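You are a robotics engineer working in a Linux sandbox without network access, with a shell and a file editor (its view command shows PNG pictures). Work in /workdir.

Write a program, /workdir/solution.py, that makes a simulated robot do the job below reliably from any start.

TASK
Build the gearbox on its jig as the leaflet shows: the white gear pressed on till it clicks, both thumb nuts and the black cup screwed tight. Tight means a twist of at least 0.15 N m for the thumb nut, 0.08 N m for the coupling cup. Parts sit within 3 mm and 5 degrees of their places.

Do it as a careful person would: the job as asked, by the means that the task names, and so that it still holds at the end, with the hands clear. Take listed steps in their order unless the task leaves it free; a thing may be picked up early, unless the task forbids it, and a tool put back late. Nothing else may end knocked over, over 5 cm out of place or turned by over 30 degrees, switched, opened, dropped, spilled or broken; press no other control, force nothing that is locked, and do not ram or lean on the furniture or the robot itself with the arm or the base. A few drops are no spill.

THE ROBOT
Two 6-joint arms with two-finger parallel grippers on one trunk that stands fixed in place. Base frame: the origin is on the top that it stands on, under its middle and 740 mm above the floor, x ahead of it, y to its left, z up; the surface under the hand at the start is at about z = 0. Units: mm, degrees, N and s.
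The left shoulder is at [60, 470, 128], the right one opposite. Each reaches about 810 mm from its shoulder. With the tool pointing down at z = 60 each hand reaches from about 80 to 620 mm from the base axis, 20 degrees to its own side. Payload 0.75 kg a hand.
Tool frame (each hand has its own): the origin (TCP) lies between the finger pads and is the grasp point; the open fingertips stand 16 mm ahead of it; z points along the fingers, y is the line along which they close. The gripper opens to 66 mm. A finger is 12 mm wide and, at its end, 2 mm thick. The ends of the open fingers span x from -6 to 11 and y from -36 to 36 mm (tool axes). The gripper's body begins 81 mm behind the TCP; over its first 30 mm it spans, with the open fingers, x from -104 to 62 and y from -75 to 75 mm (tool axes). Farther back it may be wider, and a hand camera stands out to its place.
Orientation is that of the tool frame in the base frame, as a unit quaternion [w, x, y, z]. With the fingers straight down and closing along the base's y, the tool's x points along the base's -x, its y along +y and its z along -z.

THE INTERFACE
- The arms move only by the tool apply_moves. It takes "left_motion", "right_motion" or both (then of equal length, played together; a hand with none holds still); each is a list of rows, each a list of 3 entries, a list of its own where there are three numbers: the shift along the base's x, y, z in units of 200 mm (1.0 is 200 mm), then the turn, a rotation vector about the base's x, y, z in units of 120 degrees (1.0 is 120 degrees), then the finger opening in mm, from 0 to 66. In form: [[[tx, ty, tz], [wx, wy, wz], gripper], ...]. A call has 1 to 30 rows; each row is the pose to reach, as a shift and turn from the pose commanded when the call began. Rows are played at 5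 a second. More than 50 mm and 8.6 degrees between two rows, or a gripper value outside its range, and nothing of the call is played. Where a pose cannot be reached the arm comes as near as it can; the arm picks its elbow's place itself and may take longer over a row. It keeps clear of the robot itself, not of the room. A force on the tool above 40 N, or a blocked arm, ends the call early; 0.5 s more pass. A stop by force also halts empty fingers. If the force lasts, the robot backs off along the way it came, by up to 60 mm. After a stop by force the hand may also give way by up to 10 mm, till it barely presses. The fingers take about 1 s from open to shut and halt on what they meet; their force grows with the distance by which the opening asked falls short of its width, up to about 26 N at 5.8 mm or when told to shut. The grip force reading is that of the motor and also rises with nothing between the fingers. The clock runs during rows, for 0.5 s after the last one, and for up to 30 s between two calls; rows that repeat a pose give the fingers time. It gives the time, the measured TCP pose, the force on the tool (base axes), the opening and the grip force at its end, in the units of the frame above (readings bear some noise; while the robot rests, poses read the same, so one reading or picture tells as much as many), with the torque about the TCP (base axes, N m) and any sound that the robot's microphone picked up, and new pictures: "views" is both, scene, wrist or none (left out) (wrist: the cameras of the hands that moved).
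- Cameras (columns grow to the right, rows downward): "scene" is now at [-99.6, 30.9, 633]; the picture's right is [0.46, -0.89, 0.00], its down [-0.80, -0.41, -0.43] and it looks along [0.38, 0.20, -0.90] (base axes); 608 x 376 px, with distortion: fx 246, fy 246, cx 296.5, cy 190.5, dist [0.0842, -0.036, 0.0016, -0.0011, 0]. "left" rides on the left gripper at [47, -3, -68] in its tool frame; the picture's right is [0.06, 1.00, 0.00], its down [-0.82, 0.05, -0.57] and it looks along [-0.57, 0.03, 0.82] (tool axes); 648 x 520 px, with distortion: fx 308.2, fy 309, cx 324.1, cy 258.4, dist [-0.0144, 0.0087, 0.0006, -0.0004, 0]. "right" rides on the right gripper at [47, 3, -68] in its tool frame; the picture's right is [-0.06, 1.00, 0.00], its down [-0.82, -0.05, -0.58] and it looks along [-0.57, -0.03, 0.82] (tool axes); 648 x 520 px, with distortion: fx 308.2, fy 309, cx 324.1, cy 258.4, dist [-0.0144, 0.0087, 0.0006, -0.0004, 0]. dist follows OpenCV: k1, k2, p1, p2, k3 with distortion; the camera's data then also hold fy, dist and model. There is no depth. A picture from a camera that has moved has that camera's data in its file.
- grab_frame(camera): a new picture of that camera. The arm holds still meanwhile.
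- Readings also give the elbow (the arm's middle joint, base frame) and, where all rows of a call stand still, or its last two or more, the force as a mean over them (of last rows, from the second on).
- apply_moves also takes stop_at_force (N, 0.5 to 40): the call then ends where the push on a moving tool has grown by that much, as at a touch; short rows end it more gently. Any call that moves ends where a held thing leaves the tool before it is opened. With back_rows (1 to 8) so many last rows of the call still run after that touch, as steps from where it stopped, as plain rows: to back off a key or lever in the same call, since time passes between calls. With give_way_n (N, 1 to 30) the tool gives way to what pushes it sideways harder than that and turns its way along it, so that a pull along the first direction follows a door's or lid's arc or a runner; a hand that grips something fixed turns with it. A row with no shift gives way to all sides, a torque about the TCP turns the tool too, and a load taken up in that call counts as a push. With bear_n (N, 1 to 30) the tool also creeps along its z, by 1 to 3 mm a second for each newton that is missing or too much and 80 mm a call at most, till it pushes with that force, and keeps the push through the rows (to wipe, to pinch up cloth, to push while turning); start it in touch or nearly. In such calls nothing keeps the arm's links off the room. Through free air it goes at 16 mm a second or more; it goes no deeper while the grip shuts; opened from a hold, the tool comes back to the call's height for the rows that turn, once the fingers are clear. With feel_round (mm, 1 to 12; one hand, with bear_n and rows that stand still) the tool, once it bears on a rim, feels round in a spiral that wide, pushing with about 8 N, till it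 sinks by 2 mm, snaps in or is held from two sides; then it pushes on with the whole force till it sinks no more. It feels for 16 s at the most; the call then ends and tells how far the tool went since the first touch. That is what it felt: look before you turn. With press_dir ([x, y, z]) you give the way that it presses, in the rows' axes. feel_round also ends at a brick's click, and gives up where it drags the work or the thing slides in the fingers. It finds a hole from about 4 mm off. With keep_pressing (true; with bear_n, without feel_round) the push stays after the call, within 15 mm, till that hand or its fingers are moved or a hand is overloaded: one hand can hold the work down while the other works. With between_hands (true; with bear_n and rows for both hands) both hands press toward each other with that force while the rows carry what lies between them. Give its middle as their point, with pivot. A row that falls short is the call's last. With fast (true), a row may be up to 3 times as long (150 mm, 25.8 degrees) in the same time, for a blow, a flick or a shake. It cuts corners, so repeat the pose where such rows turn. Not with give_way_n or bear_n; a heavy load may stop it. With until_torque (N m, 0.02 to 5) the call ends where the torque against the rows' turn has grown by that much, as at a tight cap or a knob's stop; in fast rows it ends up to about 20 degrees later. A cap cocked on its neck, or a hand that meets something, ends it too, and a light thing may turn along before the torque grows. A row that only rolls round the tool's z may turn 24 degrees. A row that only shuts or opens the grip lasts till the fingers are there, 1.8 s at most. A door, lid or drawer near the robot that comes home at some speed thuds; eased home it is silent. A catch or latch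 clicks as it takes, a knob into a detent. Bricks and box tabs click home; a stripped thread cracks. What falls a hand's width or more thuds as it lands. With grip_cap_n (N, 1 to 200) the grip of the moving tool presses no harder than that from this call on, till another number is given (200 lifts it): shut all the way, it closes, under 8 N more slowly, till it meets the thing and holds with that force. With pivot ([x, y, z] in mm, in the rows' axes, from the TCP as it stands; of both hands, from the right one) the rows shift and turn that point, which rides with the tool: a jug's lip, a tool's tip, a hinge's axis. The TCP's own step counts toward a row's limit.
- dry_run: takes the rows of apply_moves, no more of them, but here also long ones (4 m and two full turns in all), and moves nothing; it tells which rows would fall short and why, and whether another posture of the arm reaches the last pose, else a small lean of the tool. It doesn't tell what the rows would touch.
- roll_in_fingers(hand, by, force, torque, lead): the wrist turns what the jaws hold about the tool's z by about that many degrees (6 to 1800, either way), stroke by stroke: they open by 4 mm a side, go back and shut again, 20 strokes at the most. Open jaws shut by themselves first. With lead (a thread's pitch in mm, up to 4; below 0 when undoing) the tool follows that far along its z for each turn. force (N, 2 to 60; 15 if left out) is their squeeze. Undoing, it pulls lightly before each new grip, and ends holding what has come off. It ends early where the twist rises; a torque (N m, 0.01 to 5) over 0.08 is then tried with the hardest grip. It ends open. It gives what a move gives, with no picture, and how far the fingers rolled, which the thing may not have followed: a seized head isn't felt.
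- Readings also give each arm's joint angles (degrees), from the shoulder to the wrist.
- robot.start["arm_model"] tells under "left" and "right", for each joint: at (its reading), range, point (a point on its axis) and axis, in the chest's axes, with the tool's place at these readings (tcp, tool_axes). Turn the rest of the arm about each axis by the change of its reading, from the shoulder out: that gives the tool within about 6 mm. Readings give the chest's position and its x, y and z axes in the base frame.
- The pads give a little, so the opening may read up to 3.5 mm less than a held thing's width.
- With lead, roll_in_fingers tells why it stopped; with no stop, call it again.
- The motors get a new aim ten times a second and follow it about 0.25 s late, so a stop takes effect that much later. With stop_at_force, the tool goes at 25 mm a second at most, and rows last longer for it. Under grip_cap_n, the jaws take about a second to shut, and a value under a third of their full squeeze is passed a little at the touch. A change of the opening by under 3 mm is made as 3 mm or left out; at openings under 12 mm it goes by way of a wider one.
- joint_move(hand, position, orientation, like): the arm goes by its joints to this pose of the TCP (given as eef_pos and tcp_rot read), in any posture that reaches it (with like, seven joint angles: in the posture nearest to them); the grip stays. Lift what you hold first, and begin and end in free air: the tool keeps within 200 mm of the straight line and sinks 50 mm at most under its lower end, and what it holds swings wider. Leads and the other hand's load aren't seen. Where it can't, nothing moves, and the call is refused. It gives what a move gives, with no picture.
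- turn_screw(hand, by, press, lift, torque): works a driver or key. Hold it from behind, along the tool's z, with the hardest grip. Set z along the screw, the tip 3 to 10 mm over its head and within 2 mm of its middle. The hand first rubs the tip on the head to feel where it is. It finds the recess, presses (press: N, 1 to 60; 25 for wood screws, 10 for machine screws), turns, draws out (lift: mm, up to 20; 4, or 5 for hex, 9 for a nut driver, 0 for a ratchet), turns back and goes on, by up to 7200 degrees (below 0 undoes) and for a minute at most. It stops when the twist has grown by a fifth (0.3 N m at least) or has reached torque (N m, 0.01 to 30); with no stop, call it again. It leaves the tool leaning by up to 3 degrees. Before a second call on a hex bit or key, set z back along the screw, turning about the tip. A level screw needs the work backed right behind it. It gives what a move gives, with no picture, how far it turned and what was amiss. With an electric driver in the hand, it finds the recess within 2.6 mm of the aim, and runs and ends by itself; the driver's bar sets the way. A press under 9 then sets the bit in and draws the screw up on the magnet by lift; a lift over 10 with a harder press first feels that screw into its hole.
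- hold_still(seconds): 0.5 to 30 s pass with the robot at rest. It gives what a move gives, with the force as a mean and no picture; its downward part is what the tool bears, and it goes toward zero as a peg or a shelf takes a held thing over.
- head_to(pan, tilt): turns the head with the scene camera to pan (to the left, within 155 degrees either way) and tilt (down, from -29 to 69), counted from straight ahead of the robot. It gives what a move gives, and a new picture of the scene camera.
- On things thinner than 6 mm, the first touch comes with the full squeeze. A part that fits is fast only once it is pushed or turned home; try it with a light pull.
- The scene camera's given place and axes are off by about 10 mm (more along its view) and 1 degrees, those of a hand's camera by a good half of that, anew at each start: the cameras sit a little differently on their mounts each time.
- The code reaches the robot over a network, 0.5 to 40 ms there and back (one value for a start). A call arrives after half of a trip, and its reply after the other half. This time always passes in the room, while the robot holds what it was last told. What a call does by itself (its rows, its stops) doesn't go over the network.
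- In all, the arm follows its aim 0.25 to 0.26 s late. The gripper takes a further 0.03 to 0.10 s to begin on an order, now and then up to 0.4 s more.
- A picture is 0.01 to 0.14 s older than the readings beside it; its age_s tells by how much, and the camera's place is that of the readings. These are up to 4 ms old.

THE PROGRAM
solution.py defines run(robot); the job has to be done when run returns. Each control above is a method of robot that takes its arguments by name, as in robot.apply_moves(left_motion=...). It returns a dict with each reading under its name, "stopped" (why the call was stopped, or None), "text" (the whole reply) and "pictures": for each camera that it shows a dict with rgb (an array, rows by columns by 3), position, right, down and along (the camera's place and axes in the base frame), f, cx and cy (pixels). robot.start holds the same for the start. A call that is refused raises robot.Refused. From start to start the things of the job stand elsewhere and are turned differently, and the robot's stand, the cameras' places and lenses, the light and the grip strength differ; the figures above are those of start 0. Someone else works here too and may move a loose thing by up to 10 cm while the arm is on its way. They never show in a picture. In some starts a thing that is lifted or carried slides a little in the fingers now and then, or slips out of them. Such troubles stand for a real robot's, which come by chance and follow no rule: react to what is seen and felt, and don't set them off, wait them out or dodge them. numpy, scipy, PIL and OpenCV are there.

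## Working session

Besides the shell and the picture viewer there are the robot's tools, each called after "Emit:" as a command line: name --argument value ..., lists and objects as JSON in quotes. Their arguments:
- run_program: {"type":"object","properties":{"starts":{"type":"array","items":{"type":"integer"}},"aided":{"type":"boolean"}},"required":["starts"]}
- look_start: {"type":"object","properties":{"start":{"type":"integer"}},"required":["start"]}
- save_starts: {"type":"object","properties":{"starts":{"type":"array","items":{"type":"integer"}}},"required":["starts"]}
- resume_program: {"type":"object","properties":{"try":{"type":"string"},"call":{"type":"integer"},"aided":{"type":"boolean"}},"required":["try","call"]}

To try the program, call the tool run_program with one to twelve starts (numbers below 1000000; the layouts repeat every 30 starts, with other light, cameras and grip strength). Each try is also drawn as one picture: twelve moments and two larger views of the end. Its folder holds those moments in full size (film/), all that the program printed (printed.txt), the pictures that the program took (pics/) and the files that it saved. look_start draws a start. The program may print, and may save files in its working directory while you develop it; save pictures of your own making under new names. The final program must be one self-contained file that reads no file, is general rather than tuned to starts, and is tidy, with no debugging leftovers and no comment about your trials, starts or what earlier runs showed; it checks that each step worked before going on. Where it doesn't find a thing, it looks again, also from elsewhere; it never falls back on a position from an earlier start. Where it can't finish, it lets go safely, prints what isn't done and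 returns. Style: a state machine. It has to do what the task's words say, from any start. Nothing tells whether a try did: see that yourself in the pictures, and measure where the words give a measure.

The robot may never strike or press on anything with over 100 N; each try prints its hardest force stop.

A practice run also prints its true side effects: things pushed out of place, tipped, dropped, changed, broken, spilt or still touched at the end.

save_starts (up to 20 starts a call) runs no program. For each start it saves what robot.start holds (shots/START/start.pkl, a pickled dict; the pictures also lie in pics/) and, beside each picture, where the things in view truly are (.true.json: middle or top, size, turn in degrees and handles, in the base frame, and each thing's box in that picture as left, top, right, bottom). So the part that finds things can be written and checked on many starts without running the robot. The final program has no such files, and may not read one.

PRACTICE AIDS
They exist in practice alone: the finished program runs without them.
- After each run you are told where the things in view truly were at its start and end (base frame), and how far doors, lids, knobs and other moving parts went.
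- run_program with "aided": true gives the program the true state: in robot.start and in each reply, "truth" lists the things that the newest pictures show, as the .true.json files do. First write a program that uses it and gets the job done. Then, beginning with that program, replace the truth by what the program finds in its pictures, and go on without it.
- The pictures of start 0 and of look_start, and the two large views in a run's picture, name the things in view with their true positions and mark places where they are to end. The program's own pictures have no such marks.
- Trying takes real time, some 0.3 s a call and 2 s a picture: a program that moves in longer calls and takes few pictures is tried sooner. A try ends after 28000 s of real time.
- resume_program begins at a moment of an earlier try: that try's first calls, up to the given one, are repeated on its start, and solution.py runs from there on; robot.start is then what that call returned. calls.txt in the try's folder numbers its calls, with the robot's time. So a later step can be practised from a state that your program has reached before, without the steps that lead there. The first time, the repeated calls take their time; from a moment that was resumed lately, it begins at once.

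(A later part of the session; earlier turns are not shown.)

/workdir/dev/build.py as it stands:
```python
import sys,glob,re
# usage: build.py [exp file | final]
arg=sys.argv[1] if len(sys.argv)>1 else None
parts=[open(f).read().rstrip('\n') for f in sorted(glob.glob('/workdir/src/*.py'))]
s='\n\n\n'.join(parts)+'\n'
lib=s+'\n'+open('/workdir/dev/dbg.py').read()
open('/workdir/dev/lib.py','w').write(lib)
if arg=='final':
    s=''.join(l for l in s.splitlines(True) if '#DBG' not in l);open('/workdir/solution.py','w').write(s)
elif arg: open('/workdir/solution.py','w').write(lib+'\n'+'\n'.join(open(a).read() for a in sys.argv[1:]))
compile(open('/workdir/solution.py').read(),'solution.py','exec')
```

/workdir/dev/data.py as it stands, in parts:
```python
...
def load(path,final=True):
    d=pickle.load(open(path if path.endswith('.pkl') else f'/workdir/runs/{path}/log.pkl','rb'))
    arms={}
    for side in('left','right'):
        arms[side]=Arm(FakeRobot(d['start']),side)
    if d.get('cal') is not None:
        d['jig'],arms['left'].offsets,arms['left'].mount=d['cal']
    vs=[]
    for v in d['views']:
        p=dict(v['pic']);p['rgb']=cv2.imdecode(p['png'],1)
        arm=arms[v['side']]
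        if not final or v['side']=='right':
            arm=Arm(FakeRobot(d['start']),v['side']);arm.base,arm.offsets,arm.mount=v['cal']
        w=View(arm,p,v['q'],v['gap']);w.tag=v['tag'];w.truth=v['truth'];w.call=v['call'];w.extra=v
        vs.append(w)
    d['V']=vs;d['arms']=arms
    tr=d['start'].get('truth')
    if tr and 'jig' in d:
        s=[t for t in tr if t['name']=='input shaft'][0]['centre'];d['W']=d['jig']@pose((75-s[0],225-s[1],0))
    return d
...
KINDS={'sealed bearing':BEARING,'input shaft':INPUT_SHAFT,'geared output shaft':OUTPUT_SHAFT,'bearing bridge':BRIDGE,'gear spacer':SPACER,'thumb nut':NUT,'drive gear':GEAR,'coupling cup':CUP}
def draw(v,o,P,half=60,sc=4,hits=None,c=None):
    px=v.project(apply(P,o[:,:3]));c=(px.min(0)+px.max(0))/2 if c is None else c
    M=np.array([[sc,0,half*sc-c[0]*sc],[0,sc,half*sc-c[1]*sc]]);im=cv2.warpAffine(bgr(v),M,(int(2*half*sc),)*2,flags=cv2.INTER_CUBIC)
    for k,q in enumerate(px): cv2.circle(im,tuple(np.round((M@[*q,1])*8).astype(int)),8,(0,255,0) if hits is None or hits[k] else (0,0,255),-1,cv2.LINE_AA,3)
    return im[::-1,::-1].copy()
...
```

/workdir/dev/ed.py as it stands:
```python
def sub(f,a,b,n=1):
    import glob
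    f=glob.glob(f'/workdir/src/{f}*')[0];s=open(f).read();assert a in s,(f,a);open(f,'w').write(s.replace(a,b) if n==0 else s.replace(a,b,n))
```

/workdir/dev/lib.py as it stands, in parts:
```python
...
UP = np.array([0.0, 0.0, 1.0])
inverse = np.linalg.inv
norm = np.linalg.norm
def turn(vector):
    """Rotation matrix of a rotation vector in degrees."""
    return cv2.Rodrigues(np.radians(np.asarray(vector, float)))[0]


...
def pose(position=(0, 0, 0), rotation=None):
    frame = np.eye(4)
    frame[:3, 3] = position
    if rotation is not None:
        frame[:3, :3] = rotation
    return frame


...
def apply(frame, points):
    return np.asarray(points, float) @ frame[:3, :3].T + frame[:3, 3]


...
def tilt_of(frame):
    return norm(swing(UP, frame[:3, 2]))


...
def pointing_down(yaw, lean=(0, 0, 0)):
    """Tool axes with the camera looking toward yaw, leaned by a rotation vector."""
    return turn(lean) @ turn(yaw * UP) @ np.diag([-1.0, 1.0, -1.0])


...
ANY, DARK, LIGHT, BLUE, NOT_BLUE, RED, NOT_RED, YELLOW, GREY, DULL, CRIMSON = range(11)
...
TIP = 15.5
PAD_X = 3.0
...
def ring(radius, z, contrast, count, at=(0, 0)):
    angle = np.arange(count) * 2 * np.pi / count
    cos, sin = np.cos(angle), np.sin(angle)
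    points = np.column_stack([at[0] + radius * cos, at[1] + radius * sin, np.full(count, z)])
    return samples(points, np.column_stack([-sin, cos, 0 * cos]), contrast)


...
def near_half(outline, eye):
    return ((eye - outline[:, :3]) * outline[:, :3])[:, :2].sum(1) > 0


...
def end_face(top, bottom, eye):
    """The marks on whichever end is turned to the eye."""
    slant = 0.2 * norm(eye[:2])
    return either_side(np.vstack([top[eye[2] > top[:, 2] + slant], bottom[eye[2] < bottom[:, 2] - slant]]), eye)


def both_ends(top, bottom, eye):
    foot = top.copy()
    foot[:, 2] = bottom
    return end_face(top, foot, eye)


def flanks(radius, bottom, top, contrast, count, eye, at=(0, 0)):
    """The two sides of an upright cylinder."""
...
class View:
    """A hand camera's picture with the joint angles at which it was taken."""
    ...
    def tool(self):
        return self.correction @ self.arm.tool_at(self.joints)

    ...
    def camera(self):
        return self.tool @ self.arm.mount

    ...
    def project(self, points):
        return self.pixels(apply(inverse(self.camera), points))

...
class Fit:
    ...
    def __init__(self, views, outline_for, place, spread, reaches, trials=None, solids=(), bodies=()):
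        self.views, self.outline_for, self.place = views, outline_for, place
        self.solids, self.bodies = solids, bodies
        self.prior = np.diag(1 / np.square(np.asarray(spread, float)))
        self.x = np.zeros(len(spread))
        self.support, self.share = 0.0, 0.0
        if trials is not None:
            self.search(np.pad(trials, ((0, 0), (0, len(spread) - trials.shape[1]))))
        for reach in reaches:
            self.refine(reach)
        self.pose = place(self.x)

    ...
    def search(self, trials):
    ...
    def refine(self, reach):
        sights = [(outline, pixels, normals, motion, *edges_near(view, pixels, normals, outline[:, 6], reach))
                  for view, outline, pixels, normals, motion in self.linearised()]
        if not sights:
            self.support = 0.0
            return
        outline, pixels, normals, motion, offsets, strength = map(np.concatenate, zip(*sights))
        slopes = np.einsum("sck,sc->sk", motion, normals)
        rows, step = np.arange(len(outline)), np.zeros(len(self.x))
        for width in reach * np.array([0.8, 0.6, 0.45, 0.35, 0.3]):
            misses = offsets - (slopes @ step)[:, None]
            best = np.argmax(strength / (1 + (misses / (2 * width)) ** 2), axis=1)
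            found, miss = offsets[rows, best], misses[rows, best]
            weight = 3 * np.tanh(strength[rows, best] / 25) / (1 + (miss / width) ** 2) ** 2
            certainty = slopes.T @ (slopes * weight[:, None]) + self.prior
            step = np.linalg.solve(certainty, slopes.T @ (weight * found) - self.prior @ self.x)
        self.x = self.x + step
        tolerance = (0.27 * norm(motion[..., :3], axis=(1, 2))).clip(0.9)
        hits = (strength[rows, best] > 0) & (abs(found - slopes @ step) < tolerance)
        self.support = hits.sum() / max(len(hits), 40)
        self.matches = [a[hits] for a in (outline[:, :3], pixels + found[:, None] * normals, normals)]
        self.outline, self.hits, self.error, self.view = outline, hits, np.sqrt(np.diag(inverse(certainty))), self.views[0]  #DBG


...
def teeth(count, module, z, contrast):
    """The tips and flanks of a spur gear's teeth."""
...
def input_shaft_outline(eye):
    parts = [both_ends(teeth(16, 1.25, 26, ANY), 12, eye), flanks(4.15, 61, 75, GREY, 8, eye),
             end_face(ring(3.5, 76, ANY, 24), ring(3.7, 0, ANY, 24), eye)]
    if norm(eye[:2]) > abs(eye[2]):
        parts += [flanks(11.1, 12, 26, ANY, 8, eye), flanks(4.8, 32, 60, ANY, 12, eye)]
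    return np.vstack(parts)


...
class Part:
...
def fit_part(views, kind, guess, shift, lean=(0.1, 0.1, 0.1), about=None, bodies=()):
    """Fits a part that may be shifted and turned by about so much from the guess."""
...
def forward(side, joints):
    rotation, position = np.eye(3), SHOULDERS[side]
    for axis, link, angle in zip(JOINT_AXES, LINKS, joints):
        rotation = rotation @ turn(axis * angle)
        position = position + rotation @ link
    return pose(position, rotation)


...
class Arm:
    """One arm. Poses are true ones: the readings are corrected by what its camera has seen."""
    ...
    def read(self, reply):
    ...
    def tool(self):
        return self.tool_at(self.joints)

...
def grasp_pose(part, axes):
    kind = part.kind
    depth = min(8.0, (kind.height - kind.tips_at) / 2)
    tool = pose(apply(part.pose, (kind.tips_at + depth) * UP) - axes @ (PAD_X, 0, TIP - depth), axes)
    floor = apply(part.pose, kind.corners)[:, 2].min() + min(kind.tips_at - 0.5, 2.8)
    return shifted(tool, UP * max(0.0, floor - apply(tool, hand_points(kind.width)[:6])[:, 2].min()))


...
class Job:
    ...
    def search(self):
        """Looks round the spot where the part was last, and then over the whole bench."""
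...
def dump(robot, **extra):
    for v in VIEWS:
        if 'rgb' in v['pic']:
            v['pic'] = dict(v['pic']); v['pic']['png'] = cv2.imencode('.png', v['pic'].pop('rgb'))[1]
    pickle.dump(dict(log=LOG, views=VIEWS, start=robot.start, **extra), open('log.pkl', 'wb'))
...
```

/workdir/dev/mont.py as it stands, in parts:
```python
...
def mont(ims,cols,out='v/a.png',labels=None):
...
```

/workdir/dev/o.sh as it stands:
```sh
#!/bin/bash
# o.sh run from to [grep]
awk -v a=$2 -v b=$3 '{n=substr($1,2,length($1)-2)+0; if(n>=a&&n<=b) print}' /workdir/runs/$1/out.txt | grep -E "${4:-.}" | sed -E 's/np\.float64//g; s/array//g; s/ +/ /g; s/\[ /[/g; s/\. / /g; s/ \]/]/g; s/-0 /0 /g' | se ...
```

View /workdir/v/a.png

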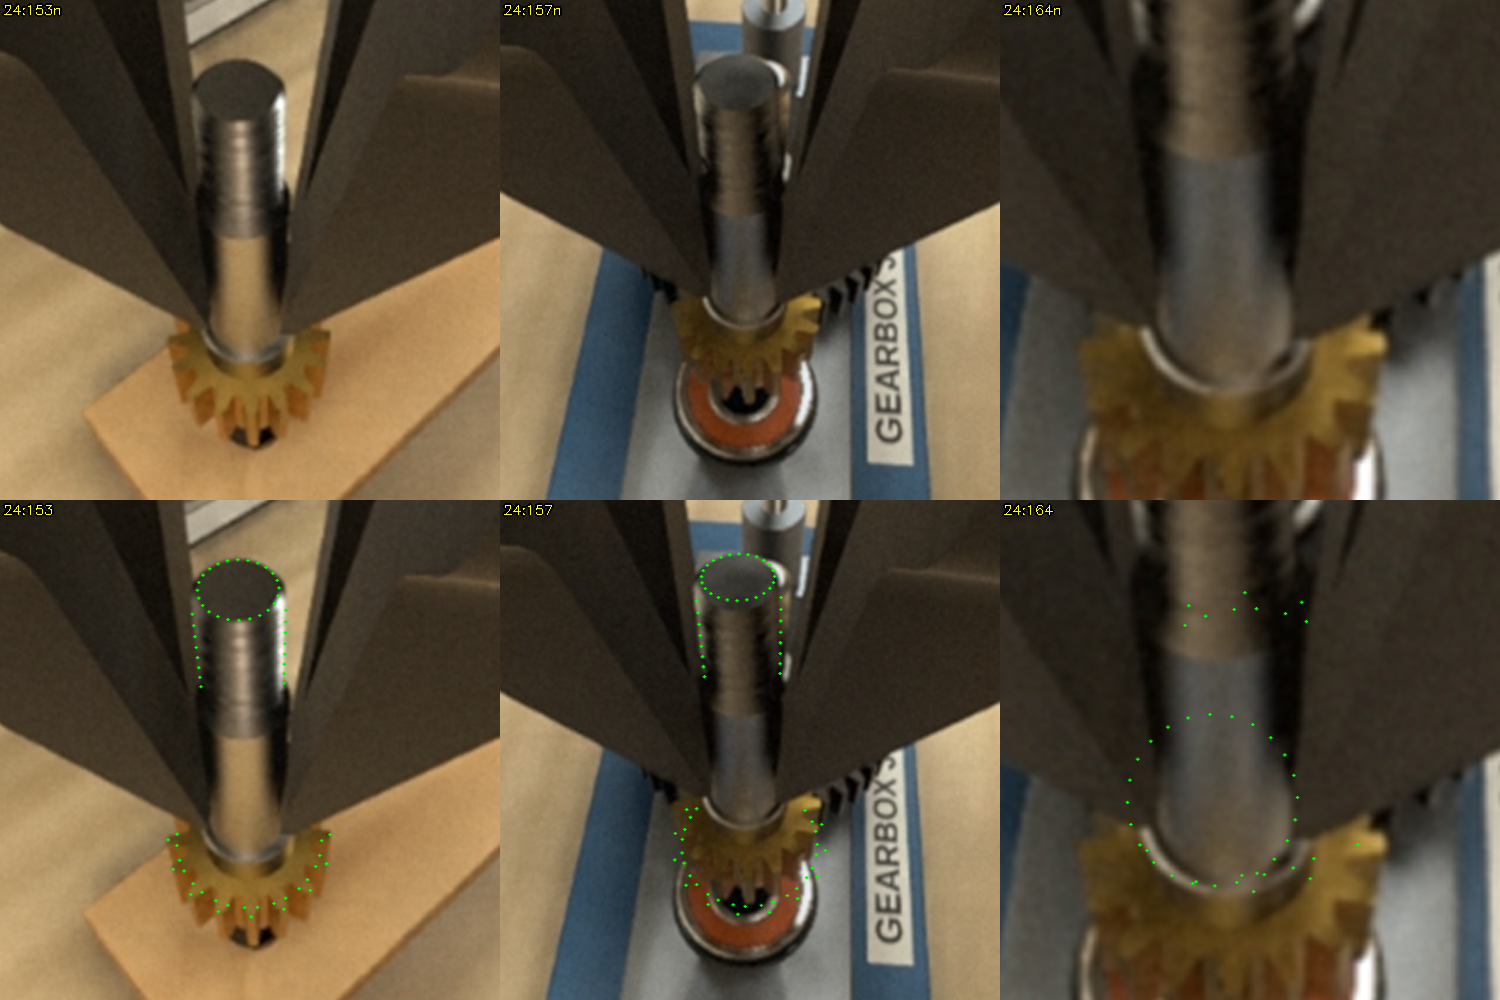

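```bash
cd /workdir && for s in 9 23; do echo "== $s"; awk '/## pick input shaft/{p=1} /## pick bridge/{p=0} p' runs/029_start$s/out.txt | sed -E 's/np\.float64//g; s/array//g; s/ +/ /g; s/\[ /[/g; s/\. / /g; s/ \]/]/g; s/-0 /0 /g; s/[(),]//g; s/input shaft//' | cut -c1-140 | head -32; done; python - <<'E'
import sys;sys.path.insert(0,'dev')
from data import *
d=load('029_start24')
print([t for t in d['V'][40].truth if t['name']=='input shaft'])
E
ls runs | tr '\n' ' '
```

```text
== 9
[133] ## pick  299.5
[133] plan left [-13 357 -70 -15 0 0 0.] 25  [404 388 38.] 0 0.95 | err [0.6 -0.1 -5] tilt 0 [5.0 81.0] 
[135] close [[0.1 0.3 0.3 0.2 0.4 0] 0.8]  [404 388 38.] 0 1.0 | err [0.7 0.1 -4.6] tilt 0 [5.0 81.0] 
[141] grasp [-0.72 0.28 -0.53]
[144] held 8.6 [-10.2 1.6 -0.7 -1 -5.9] 0.76  [411 387 59.] 5 1.0 | err [7 -1 -4.2] tilt 0 [25.0 101.0] 
[144] ## fit  319.9
[147] jig [-0.01 0.21 0.2 -0.16 0.15 0.07] 0.92 0.4
[147] held 8.6 [18.8 -0.8 0.3 0 23.2] 0.57  [324 189 68.] 24 1.0 | err [0.1 -2.4 -5.9] tilt 6 [35.0 113.0] 
[147] ## fit  327.1
[150] jig [0.1 0.22 -0.1 -0.11 0.1 -0.23] 0.88 0.34
[150] held 8.6 [-19.7 -0.3 -1.1 0.8 -24.4] 0.64  [326 182 73.] 24 1.0 | err [0.7 -7.7 -0.6] tilt 17 [35.0 114.0] 
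[150] ## fit  333.1
[153] jig [0.15 0.1 0.37 -0.2 0.11 0.04] 0.9 0.42
[153] held 8.6 [0.1 1 -0.3 0.6 -0.2] 0.5  [325 184 72.] 0 1.0 | err [1.3 -6.9 -3.8] tilt 6 [37.0 115.0] 
[158] over 12.5 [0.09 -1.06 14.2]
[159] dip [-0.4 -0.68 12.91] [-4 4.2 0.4]
[160] scr [-0.07 0.57 8.29] [0.2 -0.8 1]
[161] held 8.6 [-1.4 0.4 -0.4 0.2 -1.2] 0.47  [326 186 60.] 1 1.0 | err [0.8 -7.2 -3.4] tilt 7 [24.0 102.0] 
[162] scr [-3.39 3.93 7.14] [-5.1 5.9 1.1]
[163] held 8.6 [0.1 1.1 -0.1 0.5 -0] 0.5  [324 189 58.] 1 1.0 | err [0.8 -6.4 -3.5] tilt 7 [23.0 101.0] 
[164] scr [-5.26 6.2 6.97] [-1.6 2.7 1.2]
[165] held 8.6 [2.8 -0.1 1.3 0 8.1] 0.46  [321 189 57.] 9 1.0 | err [0.4 -9 -5.3] tilt 8 [23.0 101.0] 
[166] scr [-8.03 8.24 3.12] [-0.6 1.3 3.1]
[167] held 8.6 [-10.2 1.7 -2 2.7 -7.8] 0.48  [320 188 54.] 6 1.0 | err [1.1 -12.3 -3.5] tilt 9 [19.0 97.0] 
[169] ## check  376.2
[171] jig [-0.08 -0.01 0.2 -0.1 0.09 -0.04] 0.97 0.7
[173] jig [-0.22 -0.12 -0.06 -0.02 0 0.17] 0.91 0.59
[173] check [-0.42 2.92 5.83] 0.59 0.31  [326 189 57.] 1 1.0 | err [-163.3 -14.8 48.7] tilt 97 [-7.0 24.0] 
[173] ## search  382.4
[182] have bearing [399 59 4.] 0 1.0 | err [-0.3 -1 -0.2] tilt 0 [0.0 8.0] 
[182] have bearing [302 376 4.] 0 0.96 | err [-0.4 0.2 -0.1] tilt 0 [0.0 8.0] 
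[182] have bridge [169 -179 4.] 0 0.89 | err [0.3 -0.2 -2.2] tilt 0 [0.0 12.0] 
== 23
[141] ## pick  316.7
[141] plan left [4 344 -66 0 0 0 0.] 25  [400 496 43.] 0 0.95 | err [-0.5 -0.1 -0.1] tilt 0 [5.0 81.0] 
[143] close [[-0.8 0.6 -0.1 -0.1 0  0] 0.86]  [400 497 43.] 0 1.0 | err [-1.3 0.5 -0.3] tilt 0 [5.0 81.0] 
[153] grasp [0.59 0.64 -0.04]
[156] held 6.5 [-24.2 -2.5 -5.3 -0.1 -28] 0.47  [406 495 63.] 27 1.0 | err [4.7 -1.5 19.8] tilt 1 [5.0 81.0] 
[156] ## fit  345.5
[161] jig [-0.03 0 0.19 -0.18 0.09 -0] 0.88 0.46
[161] held 6.7 [23.7 0.1 -2.5 0.4 29.3] 0.55  [327 298 70.] 29 1.0 | err [-0.5 -6.3 14.7] tilt 29 [16.0 94.0] 
[161] ## fit  357.1
[166] jig [-0.09 0.13 -0.32 -0.14 0.11 0.03] 0.89 0.38
[166] held 6.7 [7.9 -0.7 -1.9 -7.9 11.9] 0.57  [325 293 64.] 12 1.0 | err [0 0.9 13.3] tilt 3 [13.0 90.0] 
[166] ## fit  367.3
[171] jig [-0.6 0.08 -0.46 -0.08 0.13 0.24] 0.92 0.3
[171] held 6.7 [-17.2 1 11.8 -6.5 -17.9] 0.66  [334 295 69.] 18 1.0 | err [-6.2 1.8 7.1] tilt 35 [25.0 100.0] 
[171] ## fit  379.6
[174] jig [-0.32 0.55 -0.08 -0.04 -0.03 0.13] 0.94 0.63
[174] held 6.7 [-2.9 -0.3 1.5 -4.3 -6.6] 0.61  [326 294 70.] 7 1.0 | err [-4.5 3 7.6] tilt 17 [22.0 101.0] 
[179] over 12.5 [2.22 2.85 14.33]
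[180] dip [2.58 3.23 12.36] [-4.4 7.5 16.8]
[181] scr [-5.39 0.26 8.3] [1.9 0.6 2.1]
[182] held 6.7 [-31.7 0.4 1.4 -1.4 -34.3] 0.74  [329 288 60.] 33 1.0 | err [-4.1 3.2 4.5] tilt 31 [16.0 93.0] 
[182] SETBACK the shaft has swung in the fingers
[182] ## recover  404.9
[183] ## fit  407.4
[187] jig [-0.22 -0.19 0.39 -0.16 0.2 0.03] 0.97 0.52
[187] held 6.7 [-0.8 0.2 0.1 0.5 -0.3] 0.77  [326 293 68.] 0 1.0 | err [0.8 1.3 6.4] tilt 1 [24.0 100.0] 
[192] over 12.5 [-0.3 0.99 9.15]
[193] dip [-0.71 2.59 6.35] [-5.4 5.2 5.1]
[194] scr [-0.85 3.67 6.43] [1.8 -0.7 3.8]
[195] held 6.7 [1.6 0 0.6 0.9 0.8] 0.76  [326 297 58.] 2 1.0 | err [-0.6 3.8 6.6] tilt 0 [13.0 89.0] 
[196] scr [-1.65 8.96 7.03] [3.9 -1.7 4]
[197] held 6.7 [-8.6 1.4 -2.5 5 -7.5] 0.74  [326 296 57.] 5 1.0 | err [0.6 0.8 6.5] tilt 4 [13.0 90.0] 
[{'name': 'input shaft', 'centre': [360.0, 345.0, 43.0], 'size': [19.0, 19.0, 76.0], 'yaw': -90.0, 'tilt': 0, 'foot_top_z': [5.0, 81.0]}]
002_start1 004_start0 005_start0 005_start10 005_start3 005_start7 006_start0 007_start11 007_start12 007_start13 007_start15 007_start16 007_start2 007_start21 007_start28 007_start4 007_start5 007_start8 007_start9 008_start0 008_start1 008_start3 009_start23 010_start23 011_start23 012_start23 013_start0 013_start23 014_start23 015_start23 016_start23 017_start23 018_start23 019_start23 020_start23 021_start23 022_start23 023_start23 024_start0 025_start0 026_start23 027_start23 028_start0 028_start2 028_start23 028_start7 028_start9 029_start0 029_start10 029_start13 029_start14 029_start2 029_start21 029_start23 029_start24 029_start5 029_start7 029_start8 029_start9 
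```

```bash
cd /workdir && cat > dev/t1.py <<'E'
import sys;sys.path.insert(0,'dev')
from data import *
ims=[];lab=[]
for run,c in [('029_start24',153),('029_start0',153),('029_start0',169),('029_start2',157),('029_start21',152),('029_start21',164)]:
    d=load(run);v=[v for v in d['V'] if v.call==c][0];P=v.extra['fits'][-1][1][-1]
    eye=apply(inverse(P),v.camera[:3,3])
    o=np.vstack([ring(6.4,26,0,24),ring(6.4,30,0,24),ring(4.8,31,0,24),ring(11.2,12,0,24),ring(4.8,60,0,24)])
    o=o[near_half(o,eye)]
    o=np.vstack([o,flanks(11.1,12,26,0,4,eye)])
    cc=v.project(apply(P,[[0,0,30]]))[0];half=308/norm(eye-30*UP)*19
    ims.append(draw(v,o,P,half,250/half,c=cc)[:500,:500]);lab.append(f'{run}:{c}')
mont(ims,3,'v/a.png',lab)
E
python dev/t1.py
```

```text
(no output)
```

View /workdir/v/a.png

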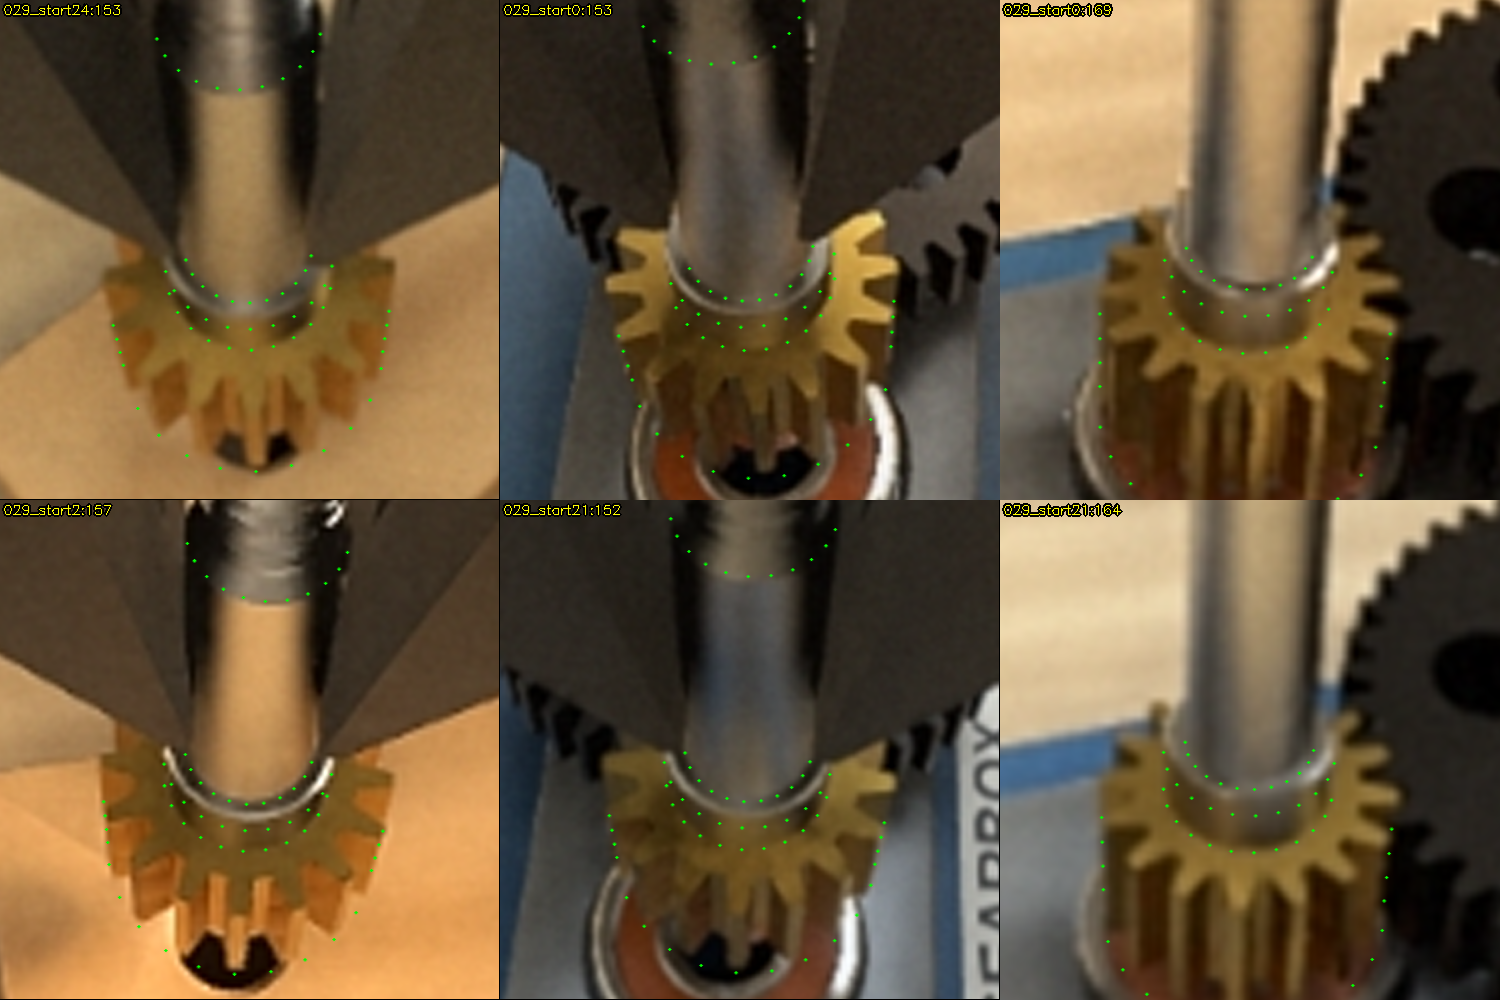

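```bash
cd /workdir && cp -r src old/src_029 && cat dev/ed.py && python - <<'E'
import sys;sys.path.insert(0,'dev')
from ed import sub
sub('35','''    parts = [both_ends(teeth(16, 1.25, 26, ANY), 12, eye), flanks(4.15, 61, 75, GREY, 8, eye),
             end_face(ring(3.5, 76, ANY, 24), ring(3.7, 0, ANY, 24), eye)]
    if norm(eye[:2]) > abs(eye[2]):
        parts += [flanks(11.1, 12, 26, ANY, 8, eye), flanks(4.8, 32, 60, ANY, 12, eye)]
    return np.vstack(parts)
''','''    steps = np.vstack([ring(5.95, 31.3, LIGHT, 40), ring(4.8, 60, ANY, 24)])
    top = np.vstack([ring(3.5, 76, ANY, 24), steps[near_half(steps, eye)]])
    parts = [both_ends(teeth(16, 1.25, 26, ANY), 12, eye), flanks(11.1, 12, 26, ANY, 5, eye),
             end_face(top, ring(3.7, 0, ANY, 24), eye), flanks(4.15, 61, 75, GREY, 6, eye)]
    if norm(eye[:2]) > abs(eye[2]):
        parts.append(flanks(4.8, 32, 60, ANY, 12, eye))
    return np.vstack(parts)
''')
sub('20','''        self.support, self.share = 0.0, 0.0
''','''        self.support, self.share, self.evidence = 0.0, 0.0, 0.0
''')
sub('20','''            self.support = 0.0
            return''','''            self.support, self.evidence = 0.0, 0.0
            return''')
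sub('20','''        self.support = hits.sum() / max(len(hits), 40)
''','''        self.support, self.evidence = hits.sum() / max(len(hits), 40), (hits - 0.4).sum()
''')
E
python dev/build.py && cat > dev/heldset.py <<'E'
import sys;sys.path.insert(0,'dev')
from data import *
import re
S=[]
for r in sorted(glob.glob('runs/02[89]_*')+glob.glob('runs/03*_*')):
    if not os.path.exists(r+'/log.pkl'): continue
    d=load(r[5:],False)
    if 'W' not in d: continue
    calls=[int(m.group(1)) for m in re.finditer(r'\[(\d+)\]\s+held',open(r+'/out.txt').read())]
    for v in d['V']:
        if v.call+d.get('first',0) in calls and 'fits' in v.extra:
            n,Ps=v.extra['fits'][-1];k=[k for k in KINDS.values() if k.outline.__name__==n][0]
            T=[t for t in v.truth or [] if KINDS.get(t['name']) is k]
            t=min(T,key=lambda t:norm(apply(d['W'],t['centre'])-v.tool[:3,3]),default=None)
            S.append(dict(run=r[5:],call=v.call,kind=k.name,view={a:b for a,b in v.extra.items() if a!='truth'},start={a:b for a,b in d['start'].items() if a not in('pictures','truth')},held=inverse(v.tool)@Ps[-1],centre=t and apply(d['W'],t['centre']),tilt=t and t['tilt'],tag=v.tag))
pickle.dump(S,open('dev/held.pkl','wb'));print(Counter(s['kind'] for s in S))
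E
python dev/heldset.py
```

```text
def sub(f,a,b,n=1):
    import glob
    f=glob.glob(f'/workdir/src/{f}*')[0];s=open(f).read();assert a in s,(f,a);open(f,'w').write(s.replace(a,b) if n==0 else s.replace(a,b,n))
Counter({'bearing': 144, 'input shaft': 137, 'output shaft': 66, 'thumb nut': 54, 'bridge': 34, 'spacer': 26, 'cup': 24, 'white gear': 21})
```

```bash
cd /workdir && cat > dev/heldlib.py <<'E'
import sys;sys.path.insert(0,'dev')
from data import *
KN={k.name:k for k in KINDS.values()}
def samples_of(kind):
    for s in pickle.load(open('dev/held.pkl','rb')):
        if s['kind']!=kind: continue
        v=s['view'];arm=Arm.__new__(Arm);arm.side=v['side'];arm.base,arm.offsets,arm.mount=v['cal'];arm.gap=v['gap']
        p=dict(v['pic']);p['rgb']=cv2.imdecode(p['png'],1);s['v']=View(arm,p,v['q'],v['gap']);yield s
def nominal(kind):
    part=Part(kind,pose());return inverse(grasp_pose(part,pointing_down(0)))@part.pose
def errs(s,P,kind):
    if s['centre'] is None: return np.full(3,np.nan),np.nan
    return apply(P,UP*kind.height/2)-s['centre'],tilt_of(P)-s['tilt']
def coords(held):
    a=held[:3,2];th=np.degrees(np.arctan2(-a[0],-a[2]));p=apply(inverse(held),(PAD_X,0,TIP-4));return np.array([th,p[2],np.dot(np.array((PAD_X,0,TIP-4))-held[:3,3],np.cross(a,(0,1,0)))])
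E
cat > dev/t2.py <<'E'
from heldlib import *
import time
kind=KN[sys.argv[1]];out=[]
for i,s in enumerate(samples_of(kind.name)):
    if i%2!=int(sys.argv[2]): continue
    view=s['v'];pads=view.tool@pose((PAD_X,0,TIP-4));H=nominal(kind);t=time.time()
    def moved(angle,slide):
        guess=pads@pose(rotation=turn((0,angle,0)))@inverse(pads)@view.tool@H@pose(-slide*UP)
        return fit_part([view],kind,guess,(3,1,1.5),(1,5,2),pads@pose(rotation=turn((0,angle,0))))
    fits=[moved(a,sl) for a in range(-70,71,10) for sl in range(-8,int(kind.height-kind.tips_at-4),4)]
    out.append((i,[(f.support,f.evidence,f.share,inverse(view.tool)@f.pose) for f in fits]))
    f=max(fits,key=lambda f:f.evidence);e,dt=errs(s,f.pose,kind)
    print(s['run'],s['call'],view.gap,coords(inverse(view.tool)@f.pose).round(),round(f.support,2),round(f.evidence),'err',e.round(),round(dt,0),'%.0fs'%(time.time()-t),flush=True)
    if len(sys.argv)>3 and len(out)>=int(sys.argv[3]): break
pickle.dump(out,open(f'dev/heldfits_{kind.name[0]}{sys.argv[2]}.pkl','wb'))
E
export OMP_NUM_THREADS=1 OPENBLAS_NUM_THREADS=1; PYTHONPATH=dev python dev/t2.py "input shaft" 0 3
```

```text
Traceback (most recent call last):
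  File "/workdir/dev/t2.py", line 1, in <module>
    from heldlib import *
  File "/workdir/dev/heldlib.py", line 2, in <module>
    from data import *
  File "/workdir/dev/data.py", line 3, in <module>
    from lib import *
  File "/workdir/dev/lib.py", line 3, in <module>
    import cv2
ModuleNotFoundError: No module named 'cv2'
```

```bash
cd /workdir && export OMP_NUM_THREADS=1 OPENBLAS_NUM_THREADS=1; python dev/t2.py "input shaft" 0 3
```

```text
028_start0 150 8.5 [-0. 44. -0.] 0.82 42 err [-2. -0.  1.] 0.0 6s
028_start23 151 8.6 [-0. 46.  1.] 0.9 49 err [-1.  1.  1.] 0.0 6s
028_start9 144 8.6 [-0. 45.  1.] 0.87 41 err [-1.  0.  1.] 0.0 6s
```

```bash
cd /workdir && export OMP_NUM_THREADS=1 OPENBLAS_NUM_THREADS=1; (python dev/t2.py "input shaft" 0 > v/h0.txt &  python dev/t2.py "input shaft" 1 > v/h1.txt; wait); cat v/h0.txt v/h1.txt | sort -k1,1 -k2,2n | sed -E 's/02(.)_start/\1:/; s/\. / /g; s/\.\]/]/g; s/ +/ /g; s/-0\b/0/g; s/\.0 [0-9]+s//; s/\[ /[/g; s/err //' | paste - - | cut -c1-130
```

```text
Still running in the background as job /tmp/bash_jobs.1000/e11ed4cb3d2c (pid 6725).
```

```bash
cd /workdir && grep -h -n -E "SETBACK|!!" runs/029_start{2,8,14,24}/out.txt | cut -c1-220
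```

```text
139:[308]   !! ['stopped in row 3 (left hand): the force on the tool passed its limit at 43 N (the readings are from after the stop); the commanded pose is now the measured one']
140:[308] SETBACK stopped in row 3 (left hand): the force on the tool passed its limit at 43 N (the readings are from after the stop); the commanded pose is now the measured one
276:[601]   !! ['heard: snap']
288:[606]   !! ['heard: snap']
318:[681]   !! ['stopped in row 6 (left hand): the held thing left the tool; the commanded pose is now the measured one']
319:[681] SETBACK stopped in row 6 (left hand): the held thing left the tool; the commanded pose is now the measured one
333:[741]   !! ['stopped in row 5 (left hand): the force on the tool passed its limit at 40 N (the readings are from after the stop); the commanded pose is now the measured one']
334:[741] SETBACK stopped in row 5 (left hand): the force on the tool passed its limit at 40 N (the readings are from after the stop); the commanded pose is now the measured one
345:[785]   !! ['stopped in row 5 (left hand): the force on the tool passed its limit at 40 N (the readings are from after the stop); the commanded pose is now the measured one']
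346:[785] SETBACK stopped in row 5 (left hand): the force on the tool passed its limit at 40 N (the readings are from after the stop); the commanded pose is now the measured one
265:[514]   !! ['heard: snap']
290:[564]   !! ['stopped in row 11 (right hand): the held thing left the tool; the commanded pose is now the measured one']
291:[564] SETBACK stopped in row 11 (right hand): the held thing left the tool; the commanded pose is now the measured one
79:[164] SETBACK the shaft has swung in the fingers
277:[587]   !! ['heard: snap']
297:[629]   !! ['stopped in row 7 (left hand): the held thing left the tool; the commanded pose is now the measured one']
298:[629] SETBACK stopped in row 7 (left hand): the held thing left the tool; the commanded pose is now the measured one
```

```bash
cd /workdir && dev/o.sh 029_start2 285 345 '##|stroke|SETB|check' | cut -c1-125; echo; dev/o.sh 029_start8 640 860 '##|stroke|SETB|check|hold'| cut -c1-125; echo;  dev/o.sh 029_start14 545 600 '##|stroke|SETB|check|hold'| cut -c1-125; echo; dev/o.sh 029_start24 612 680 '##|stroke|SETB|check|hold'| cut -c1-125
```

```text
[289] stroke 309.76 1.93 22.2 [-0.41 -0.18 5.11] -0.01 [3.8 -4.7 2.8] False 45.8
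[294] stroke 309.52 1.07 22.5 [0.83 -0.61 4.64] 0.04 [7 -7.5 0] False 45.8
[299] stroke 308.21 0.22 22.8 [-0.07 -0.11 3.55] 0.1 [5.3 -6.1 3.1] False 45.8
[304] stroke 61.46 0.04 13.5 [11.09 12.58 1.38] 0.19 [19.6 -13.4 -4.3] True 45.8
[308] SETBACK stopped in row 3 left hand: the force on the tool passed its limit at 43 N the readings are from after the stop
[308] ## recover first thumb nut 689.9
[310] ## check first thumb nut 693.4
[314] check [-0.11 -0.19 -0.08] 1.93 0.78 [337 180 60.] 2 1.0 | err [0.1 0.3 0.3] tilt 0 [54.0 67.0] 
[314] ## screw first thumb nut 701.1
[321] stroke 35.38 -0.18 22.8 [0.38 1.38 3.54] -0.13 [2 -0.8 0.9] True 45.8
[329] stroke 9.57 -0.2 22.2 [-0.66 2.73 0.99] -0.27 [0.3 0.8 4.2] True 45.8
[331] ## check first thumb nut 733.3
[335] check [0.09 -0.67 -0.26] 3.01 0.8 [337 180 60.] 3 1.0 | err [0.2 0.2 0.1] tilt 0 [54.0 67.0] 
[335] ## advance first thumb nut 740.7
[335] ## pick second thumb nut 740.7

[647] hold 0 [-0.59 -0.35 -1.49 -0.28 0.18 0.04] [63.2 55.12 54.93 91.78 15.78 85.4] 40.2
[654] stroke 310.56 4.46 18.9 [0.94 -0.11 19.71] 0.0 [7.7 -5.8 3.9] False 40.2
[660] stroke 310.21 3.39 18.9 [1.34 -0.08 18.23] 0.04 [6.5 -4.7 4.4] False 40.2
[665] stroke 309.55 2.31 19.2 [1.3 -0.29 16.35] 0.06 [7.4 -5 2.1] False 40.2
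[670] stroke 310.9 1.23 19.5 [0.31 -0.22 15.05] 0.06 [6.1 -4.4 1.2] False 40.2
[675] stroke 252.31 0.36 20.0 [-1.27 -0.9 14.02] -0.1 [-2.3 1.9 -0.1] True 40.2
[681] SETBACK stopped in row 6 left hand: the held thing left the tool; the commanded pose is now the measured one
[681] ## recover black cup 1497.0
[687] ## check black cup 1508.5
[691] check [0.12 0.2 0.49] 0.48 0.84 [332 245 93.] 0 1.0 | err [0 0.1 -0.6] tilt 0 [80.0 108.0] 
[691] ## screw black cup 1513.3
[705] hold 0 [0.55 -0.6 -0.85 -0.42 0.24 -0.22] [63.17 55.08 54.75 90.5 15.59 86.81] 40.2
[711] stroke 17.99 0.43 19.9 [-0.1 1.6 14.03] 0.0 [4.5 -4 2.5] True 40.0
[716] stroke 295.01 -0.6 12.7 [-11.68 0.29 13.46] 0.0 [-1.4 0.9 2.8] True 40.2
[722] stroke 207.22 -1.32 19.1 [0.49 0.71 15.71] -0.04 [1.3 -1.6 0.6] True 39.6
[728] stroke 209.54 -2.04 19.2 [0.52 1.56 15.94] -0.08 [1.9 -1 0.8] True 39.6
[735] stroke 116.89 -2.45 7.3 [-14.64 0.82 14.76] -0.02 [-1.6 0.6 3] True 39.8
[741] SETBACK stopped in row 5 left hand: the force on the tool passed its limit at 40 N the readings are from after the stop
[741] ## recover black cup 1620.8
[747] ## check black cup 1632.3
[751] check [0.21 0.33 0.45] 0.19 0.91 [332 245 93.] 0 1.0 | err [0.2 0.1 -0.7] tilt 0 [80.0 108.0] 
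[751] ## screw black cup 1639.9
[766] hold 0 [1.22 0.34 0.39 0.06 0.04 -0.09] [63.11 55.3 54.45 92.08 15.75 85.11] 40.7
[773] stroke 167.88 -0.14 19.2 [-0.63 1.88 17.07] 0.0 [2.5 -2.2 1.2] True 40.2
[779] stroke 267.43 -1.07 14.0 [-9.9 -5.33 15.91] -0.04 [-8.2 5.3 0.3] True 40.2
[785] SETBACK stopped in row 5 left hand: the force on the tool passed its limit at 40 N the readings are from after the stop
[785] ## recover black cup 1716.1
[791] ## check black cup 1727.7
[796] check [0.45 0.45 0.56] 0.29 0.88 [332 245 93.] 0 1.0 | err [0.5 0.3 -0.5] tilt 0 [80.0 108.0] 
[796] ## screw black cup 1736.0
[811] hold 0 [-0.1 -0.15 -1.42 -0.07 0.6 -0.2] [63.18 55.21 54.82 92.3 15.73 85.39] 40.2
[818] stroke 85.81 0.26 18.7 [5.32 4.16 16.76] -0.05 [7.9 -3.3 2.7] True 40.2
[825] stroke 90.04 -0.05 17.9 [6.23 4.69 16.45] -0.04 [6.2 -1.7 -0.2] True 40.2
[832] stroke 88.54 -0.36 18.9 [4.94 4.16 16.67] -0.05 [5.6 -2.8 1] True 40.2
[838] ## check black cup 1823.2
[842] check [0.45 0.29 0.26] 0.33 0.89 [332 245 93.] 0 1.0 | err [0.4 0.2 -0.8] tilt 0 [80.0 108.0] 
[842] ## advance black cup 1828.5

[557] hold 4 [-0.16 1.18 3.81 0.5 -0.23 0.06] [68.62 68.79 27.38 23.72 11.92 157.92] 38.4
[564] SETBACK stopped in row 11 right hand: the held thing left the tool; the commanded pose is now the measured one
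[564] ## recover black cup 1200.4
[570] ## check black cup 1212.6
[574] check [-0.15 0.39 4.2] 1.73 0.74 [338 289 97.] 2 1.0 | err [-0.1 -0.2 -0.9] tilt 0 [84.0 112.0] 
[574] ## screw black cup 1218.5
[589] hold 4 [4.76 -3.72 -10.91 -1.5 -0.79 -0.01] [68.2 69.21 28.25 22.62 12.32 157.72] 41.1
[595] stroke 306.57 3.14 18.9 [-0.75 0.32 18.83] 0.02 [5.2 -3.4 4.8] False 38.4

[612] ## pick black cup 1327.3
[628] ## fit black cup 1362.4
[629] SETBACK stopped in row 7 left hand: the held thing left the tool; the commanded pose is now the measured one
[629] ## recover black cup 1364.8
[631] ## search black cup 1367.4
[639] ## pick black cup 1386.8
[651] ## set_down black cup 1411.8
[657] ## pick black cup 1426.0
[666] ## fit black cup 1441.7
[678] ## check black cup 1468.6
```

```bash
cd /workdir && cat > dev/strokes.py <<'E'
import sys,re,glob
for r in sorted(glob.glob(f'runs/{sys.argv[1]}_*')):
    cur=None;L=[]
    for l in open(r+'/out.txt'):
        if '## screw' in l: cur=[l.split()[3][:3]];L.append(cur)
        m=re.search(r'stroke (\S+) (\S+) (\S+) \[(.*?)\] (\S+) \[(.*?)\] (\w+)(.*)',l)
        if m and cur is not None:
            p=[float(x) for x in m[4].split()];off=(p[0]**2+p[1]**2)**.5
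            cur.append(f"{float(m[1]):.0f}{'*' if m[7]=='True' else ''}" + (f"(h{float(m[2]):.1f} o{off:.0f} m{m[5]})" if m[7]=='True' else (f'(o{off:.0f})' if off>3 else '')))
    print(r[14:],' | '.join(re.sub(r'(\b3[01]\d )+',lambda m:f'{len(m[0])//4}x ',' '.join(c)) for c in L))
E
python dev/strokes.py 029
```

```text
0 fir 7x 83*(h-0.1 o5 m-0.17) 63*(h-0.3 o9 m-0.08) | sec 8x 48*(h-1.3 o3 m-0.09) | sec 69*(h-0.3 o3 m-0.1) 13*(h-0.3 o3 m-0.14) | bla 4x 207*(h0.5 o1 m-0.04) 68*(h0.3 o2 m-0.02)
10 fir 7x 27*(h-0.1 o2 m-0.33) 9*(h-0.2 o0 m-0.16) | sec 7x 64*(h0.1 o3 m-0.16) 5*(h0.1 o0 m-0.11) | bla 4x 250*(h0.6 o1 m-0.05) 69*(h0.3 o5 m-0.17)
13 fir 7x 65*(h-0.1 o7 m-0.2) 6*(h-0.1 o0 m-0.05) | sec 7x 49*(h0.1 o3 m-0.24) 24*(h-0.0 o2 m-0.13) | bla 1x 310(o3) 2x 248*(h0.5 o1 m-0.1) 66*(h0.3 o4 m-0.06)
14 fir 7x 95*(h0.0 o1 m-0.13) 7*(h0.0 o1 m-0.06) | sec 7x 84*(h-0.4 o2 m-0.22) 31*(h-0.5 o2 m-0.08) | bla | bla 4x 206*(h-0.8 o5 m-0.01) 25*(h-0.9 o3 m-0.02)
2 fir 7x 61*(h0.0 o17 m0.19) | fir 35*(h-0.2 o1 m-0.13) 10*(h-0.2 o3 m-0.27) | sec 8x 34*(h-0.7 o1 m-0.09) 6*(h-0.7 o1 m-0.04) | bla 4x 211*(h0.6 o0 m-0.12) 50*(h0.4 o3 m-0.07)
21 fir 7x 80*(h0.1 o6 m-0.19) 74*(h-0.1 o19 m0.18) | sec 7x 299*(h-0.6 o1 m-0.08) 60*(h-0.8 o3 m-0.16) | bla 4x 273*(h0.4 o1 m-0.09) 9*(h0.4 o2 m-0.06)
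23 
24 fir 7x 69*(h0.1 o3 m-0.04) 72*(h-0.1 o13 m0.1) | sec 7x 120*(h-0.0 o1 m-0.15) 87*(h-0.2 o9 m-0.17) | bla 4x 258*(h0.7 o5 m-0.01) 41*(h0.6 o2 m0.0)
5 fir 7x 51*(h0.4 o3 m-0.23) 7*(h0.3 o0 m-0.09) | sec 7x 48*(h0.3 o1 m-0.19) 22*(h0.2 o1 m-0.09) | bla 4x 209*(h0.5 o1 m-0.17) 83*(h0.2 o3 m-0.02)
7 fir 7x 33*(h0.2 o2 m-0.19) 6*(h0.2 o1 m-0.07) | sec 7x 35*(h0.2 o1 m-0.27) 9*(h0.2 o2 m-0.22) | bla 4x 194*(h0.5 o1 m-0.12) 7*(h0.5 o1 m-0.02)
8 fir 7x 49*(h-0.1 o4 m-0.11) 24*(h-0.1 o0 m-0.18) | sec 7x 76*(h0.0 o6 m-0.18) 22*(h-0.0 o4 m-0.11) | bla 4x 252*(h0.4 o2 m-0.1) | bla 18*(h0.4 o2 m0.0) 295*(h-0.6 o12 m0.0) 207*(h-1.3 o1 m-0.04) 210*(h-2.0 o2 m-0.08) 117*(h-2.5 o15 m-0.02) | bla 168*(h-0.1 o2 m0.0) 267*(h-1.1 o11 m-0.04) | bla 86*(h0.3 o7 m-0.05) 90*(h-0.1 o8 m-0.04) 89*(h-0.4 o6 m-0.05)
9 
```

```bash
cd /workdir && cat > dev/t3.py <<'E'
import sys;sys.path.insert(0,'dev')
from data import *
import re
for r in sorted(glob.glob('runs/029_*')):
    d=pickle.load(open(r+'/log.pkl','rb'));L=d['log'];free=[];stop=[];lag=[]
    for m in re.finditer(r'\[(\d+)\]\s+stroke.*?(True|False)',open(r+'/out.txt').read()):
        e=L[int(m[1])-1];rp=e['reply'];t=-np.dot(rp['left_moment'],forward('left',e['q'])[:3,2])
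        (stop if m[2]=='True' else free).append(t)
        if m[2]=='False': lag.append((e['cmd']-e['q'])[5])
    if free: print(r[9:],'free %.3f sd %.3f max %.2f lag %.2f sd %.2f'%(np.mean(free),np.std(free),max(free),np.mean(lag),np.std(lag)),'stops',np.array(stop)[:9])
print(L[-1]['reply'].keys())
d=pickle.load(open('runs/029_start7/log.pkl','rb'))
print([e['reply']['text'].splitlines()[0] for e in d['log'] if e['reply']['stopped']][:3])
E
python dev/t3.py
```

```text
start0 free 0.060 sd 0.079 max 0.32 lag 0.75 sd 0.45 stops [-0.17 -0.08 -0.09 -0.1  -0.13 -0.04 -0.02]
start10 free 0.048 sd 0.048 max 0.17 lag 0.72 sd 0.36 stops [-0.34 -0.15 -0.14 -0.12 -0.05 -0.16]
start13 free 0.030 sd 0.031 max 0.09 lag 0.63 sd 0.27 stops [-0.22 -0.06 -0.25 -0.11 -0.11 -0.08]
start14 free 0.042 sd 0.039 max 0.11 lag 0.59 sd 0.29 stops [-0.12 -0.06 -0.22 -0.08 -0.01 -0.02]
start2 free 0.043 sd 0.036 max 0.14 lag 0.79 sd 0.36 stops [ 0.19 -0.14 -0.26 -0.1  -0.04 -0.12 -0.07]
start21 free 0.037 sd 0.042 max 0.17 lag 0.69 sd 0.24 stops [-0.18  0.19 -0.07 -0.15 -0.09 -0.05]
start24 free 0.047 sd 0.041 max 0.11 lag 0.73 sd 0.23 stops [-0.04  0.11 -0.15 -0.16 -0.01  0.  ]
start5 free 0.046 sd 0.034 max 0.09 lag 0.57 sd 0.21 stops [-0.24 -0.1  -0.19 -0.1  -0.17 -0.02]
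start7 free 0.012 sd 0.045 max 0.10 lag 0.54 sd 0.31 stops [-0.19 -0.07 -0.27 -0.22 -0.12 -0.02]
start8 free 0.037 sd 0.039 max 0.09 lag 0.68 sd 0.29 stops [-0.11 -0.19 -0.18 -0.12 -0.1   0.    0.   -0.04 -0.08]
dict_keys(['stopped', 'text', 'time', 'left_eef_pos', 'left_tcp_rot', 'left_wrist_force', 'left_mean force', 'left_moment', 'left_finger_gap', 'left_finger_force', 'left_joint angles', 'left_elbow', 'right_eef_pos', 'right_tcp_rot', 'right_wrist_force', 'right_mean force', 'right_moment', 'right_finger_gap', 'right_finger_force', 'right_joint angles', 'right_elbow', "left joints allow a turn about the tool's z of", 'chest position', 'chest axes', 'head pan, tilt'])
['time: 644.2', 'time: 649.9', 'time: 794.0']
```

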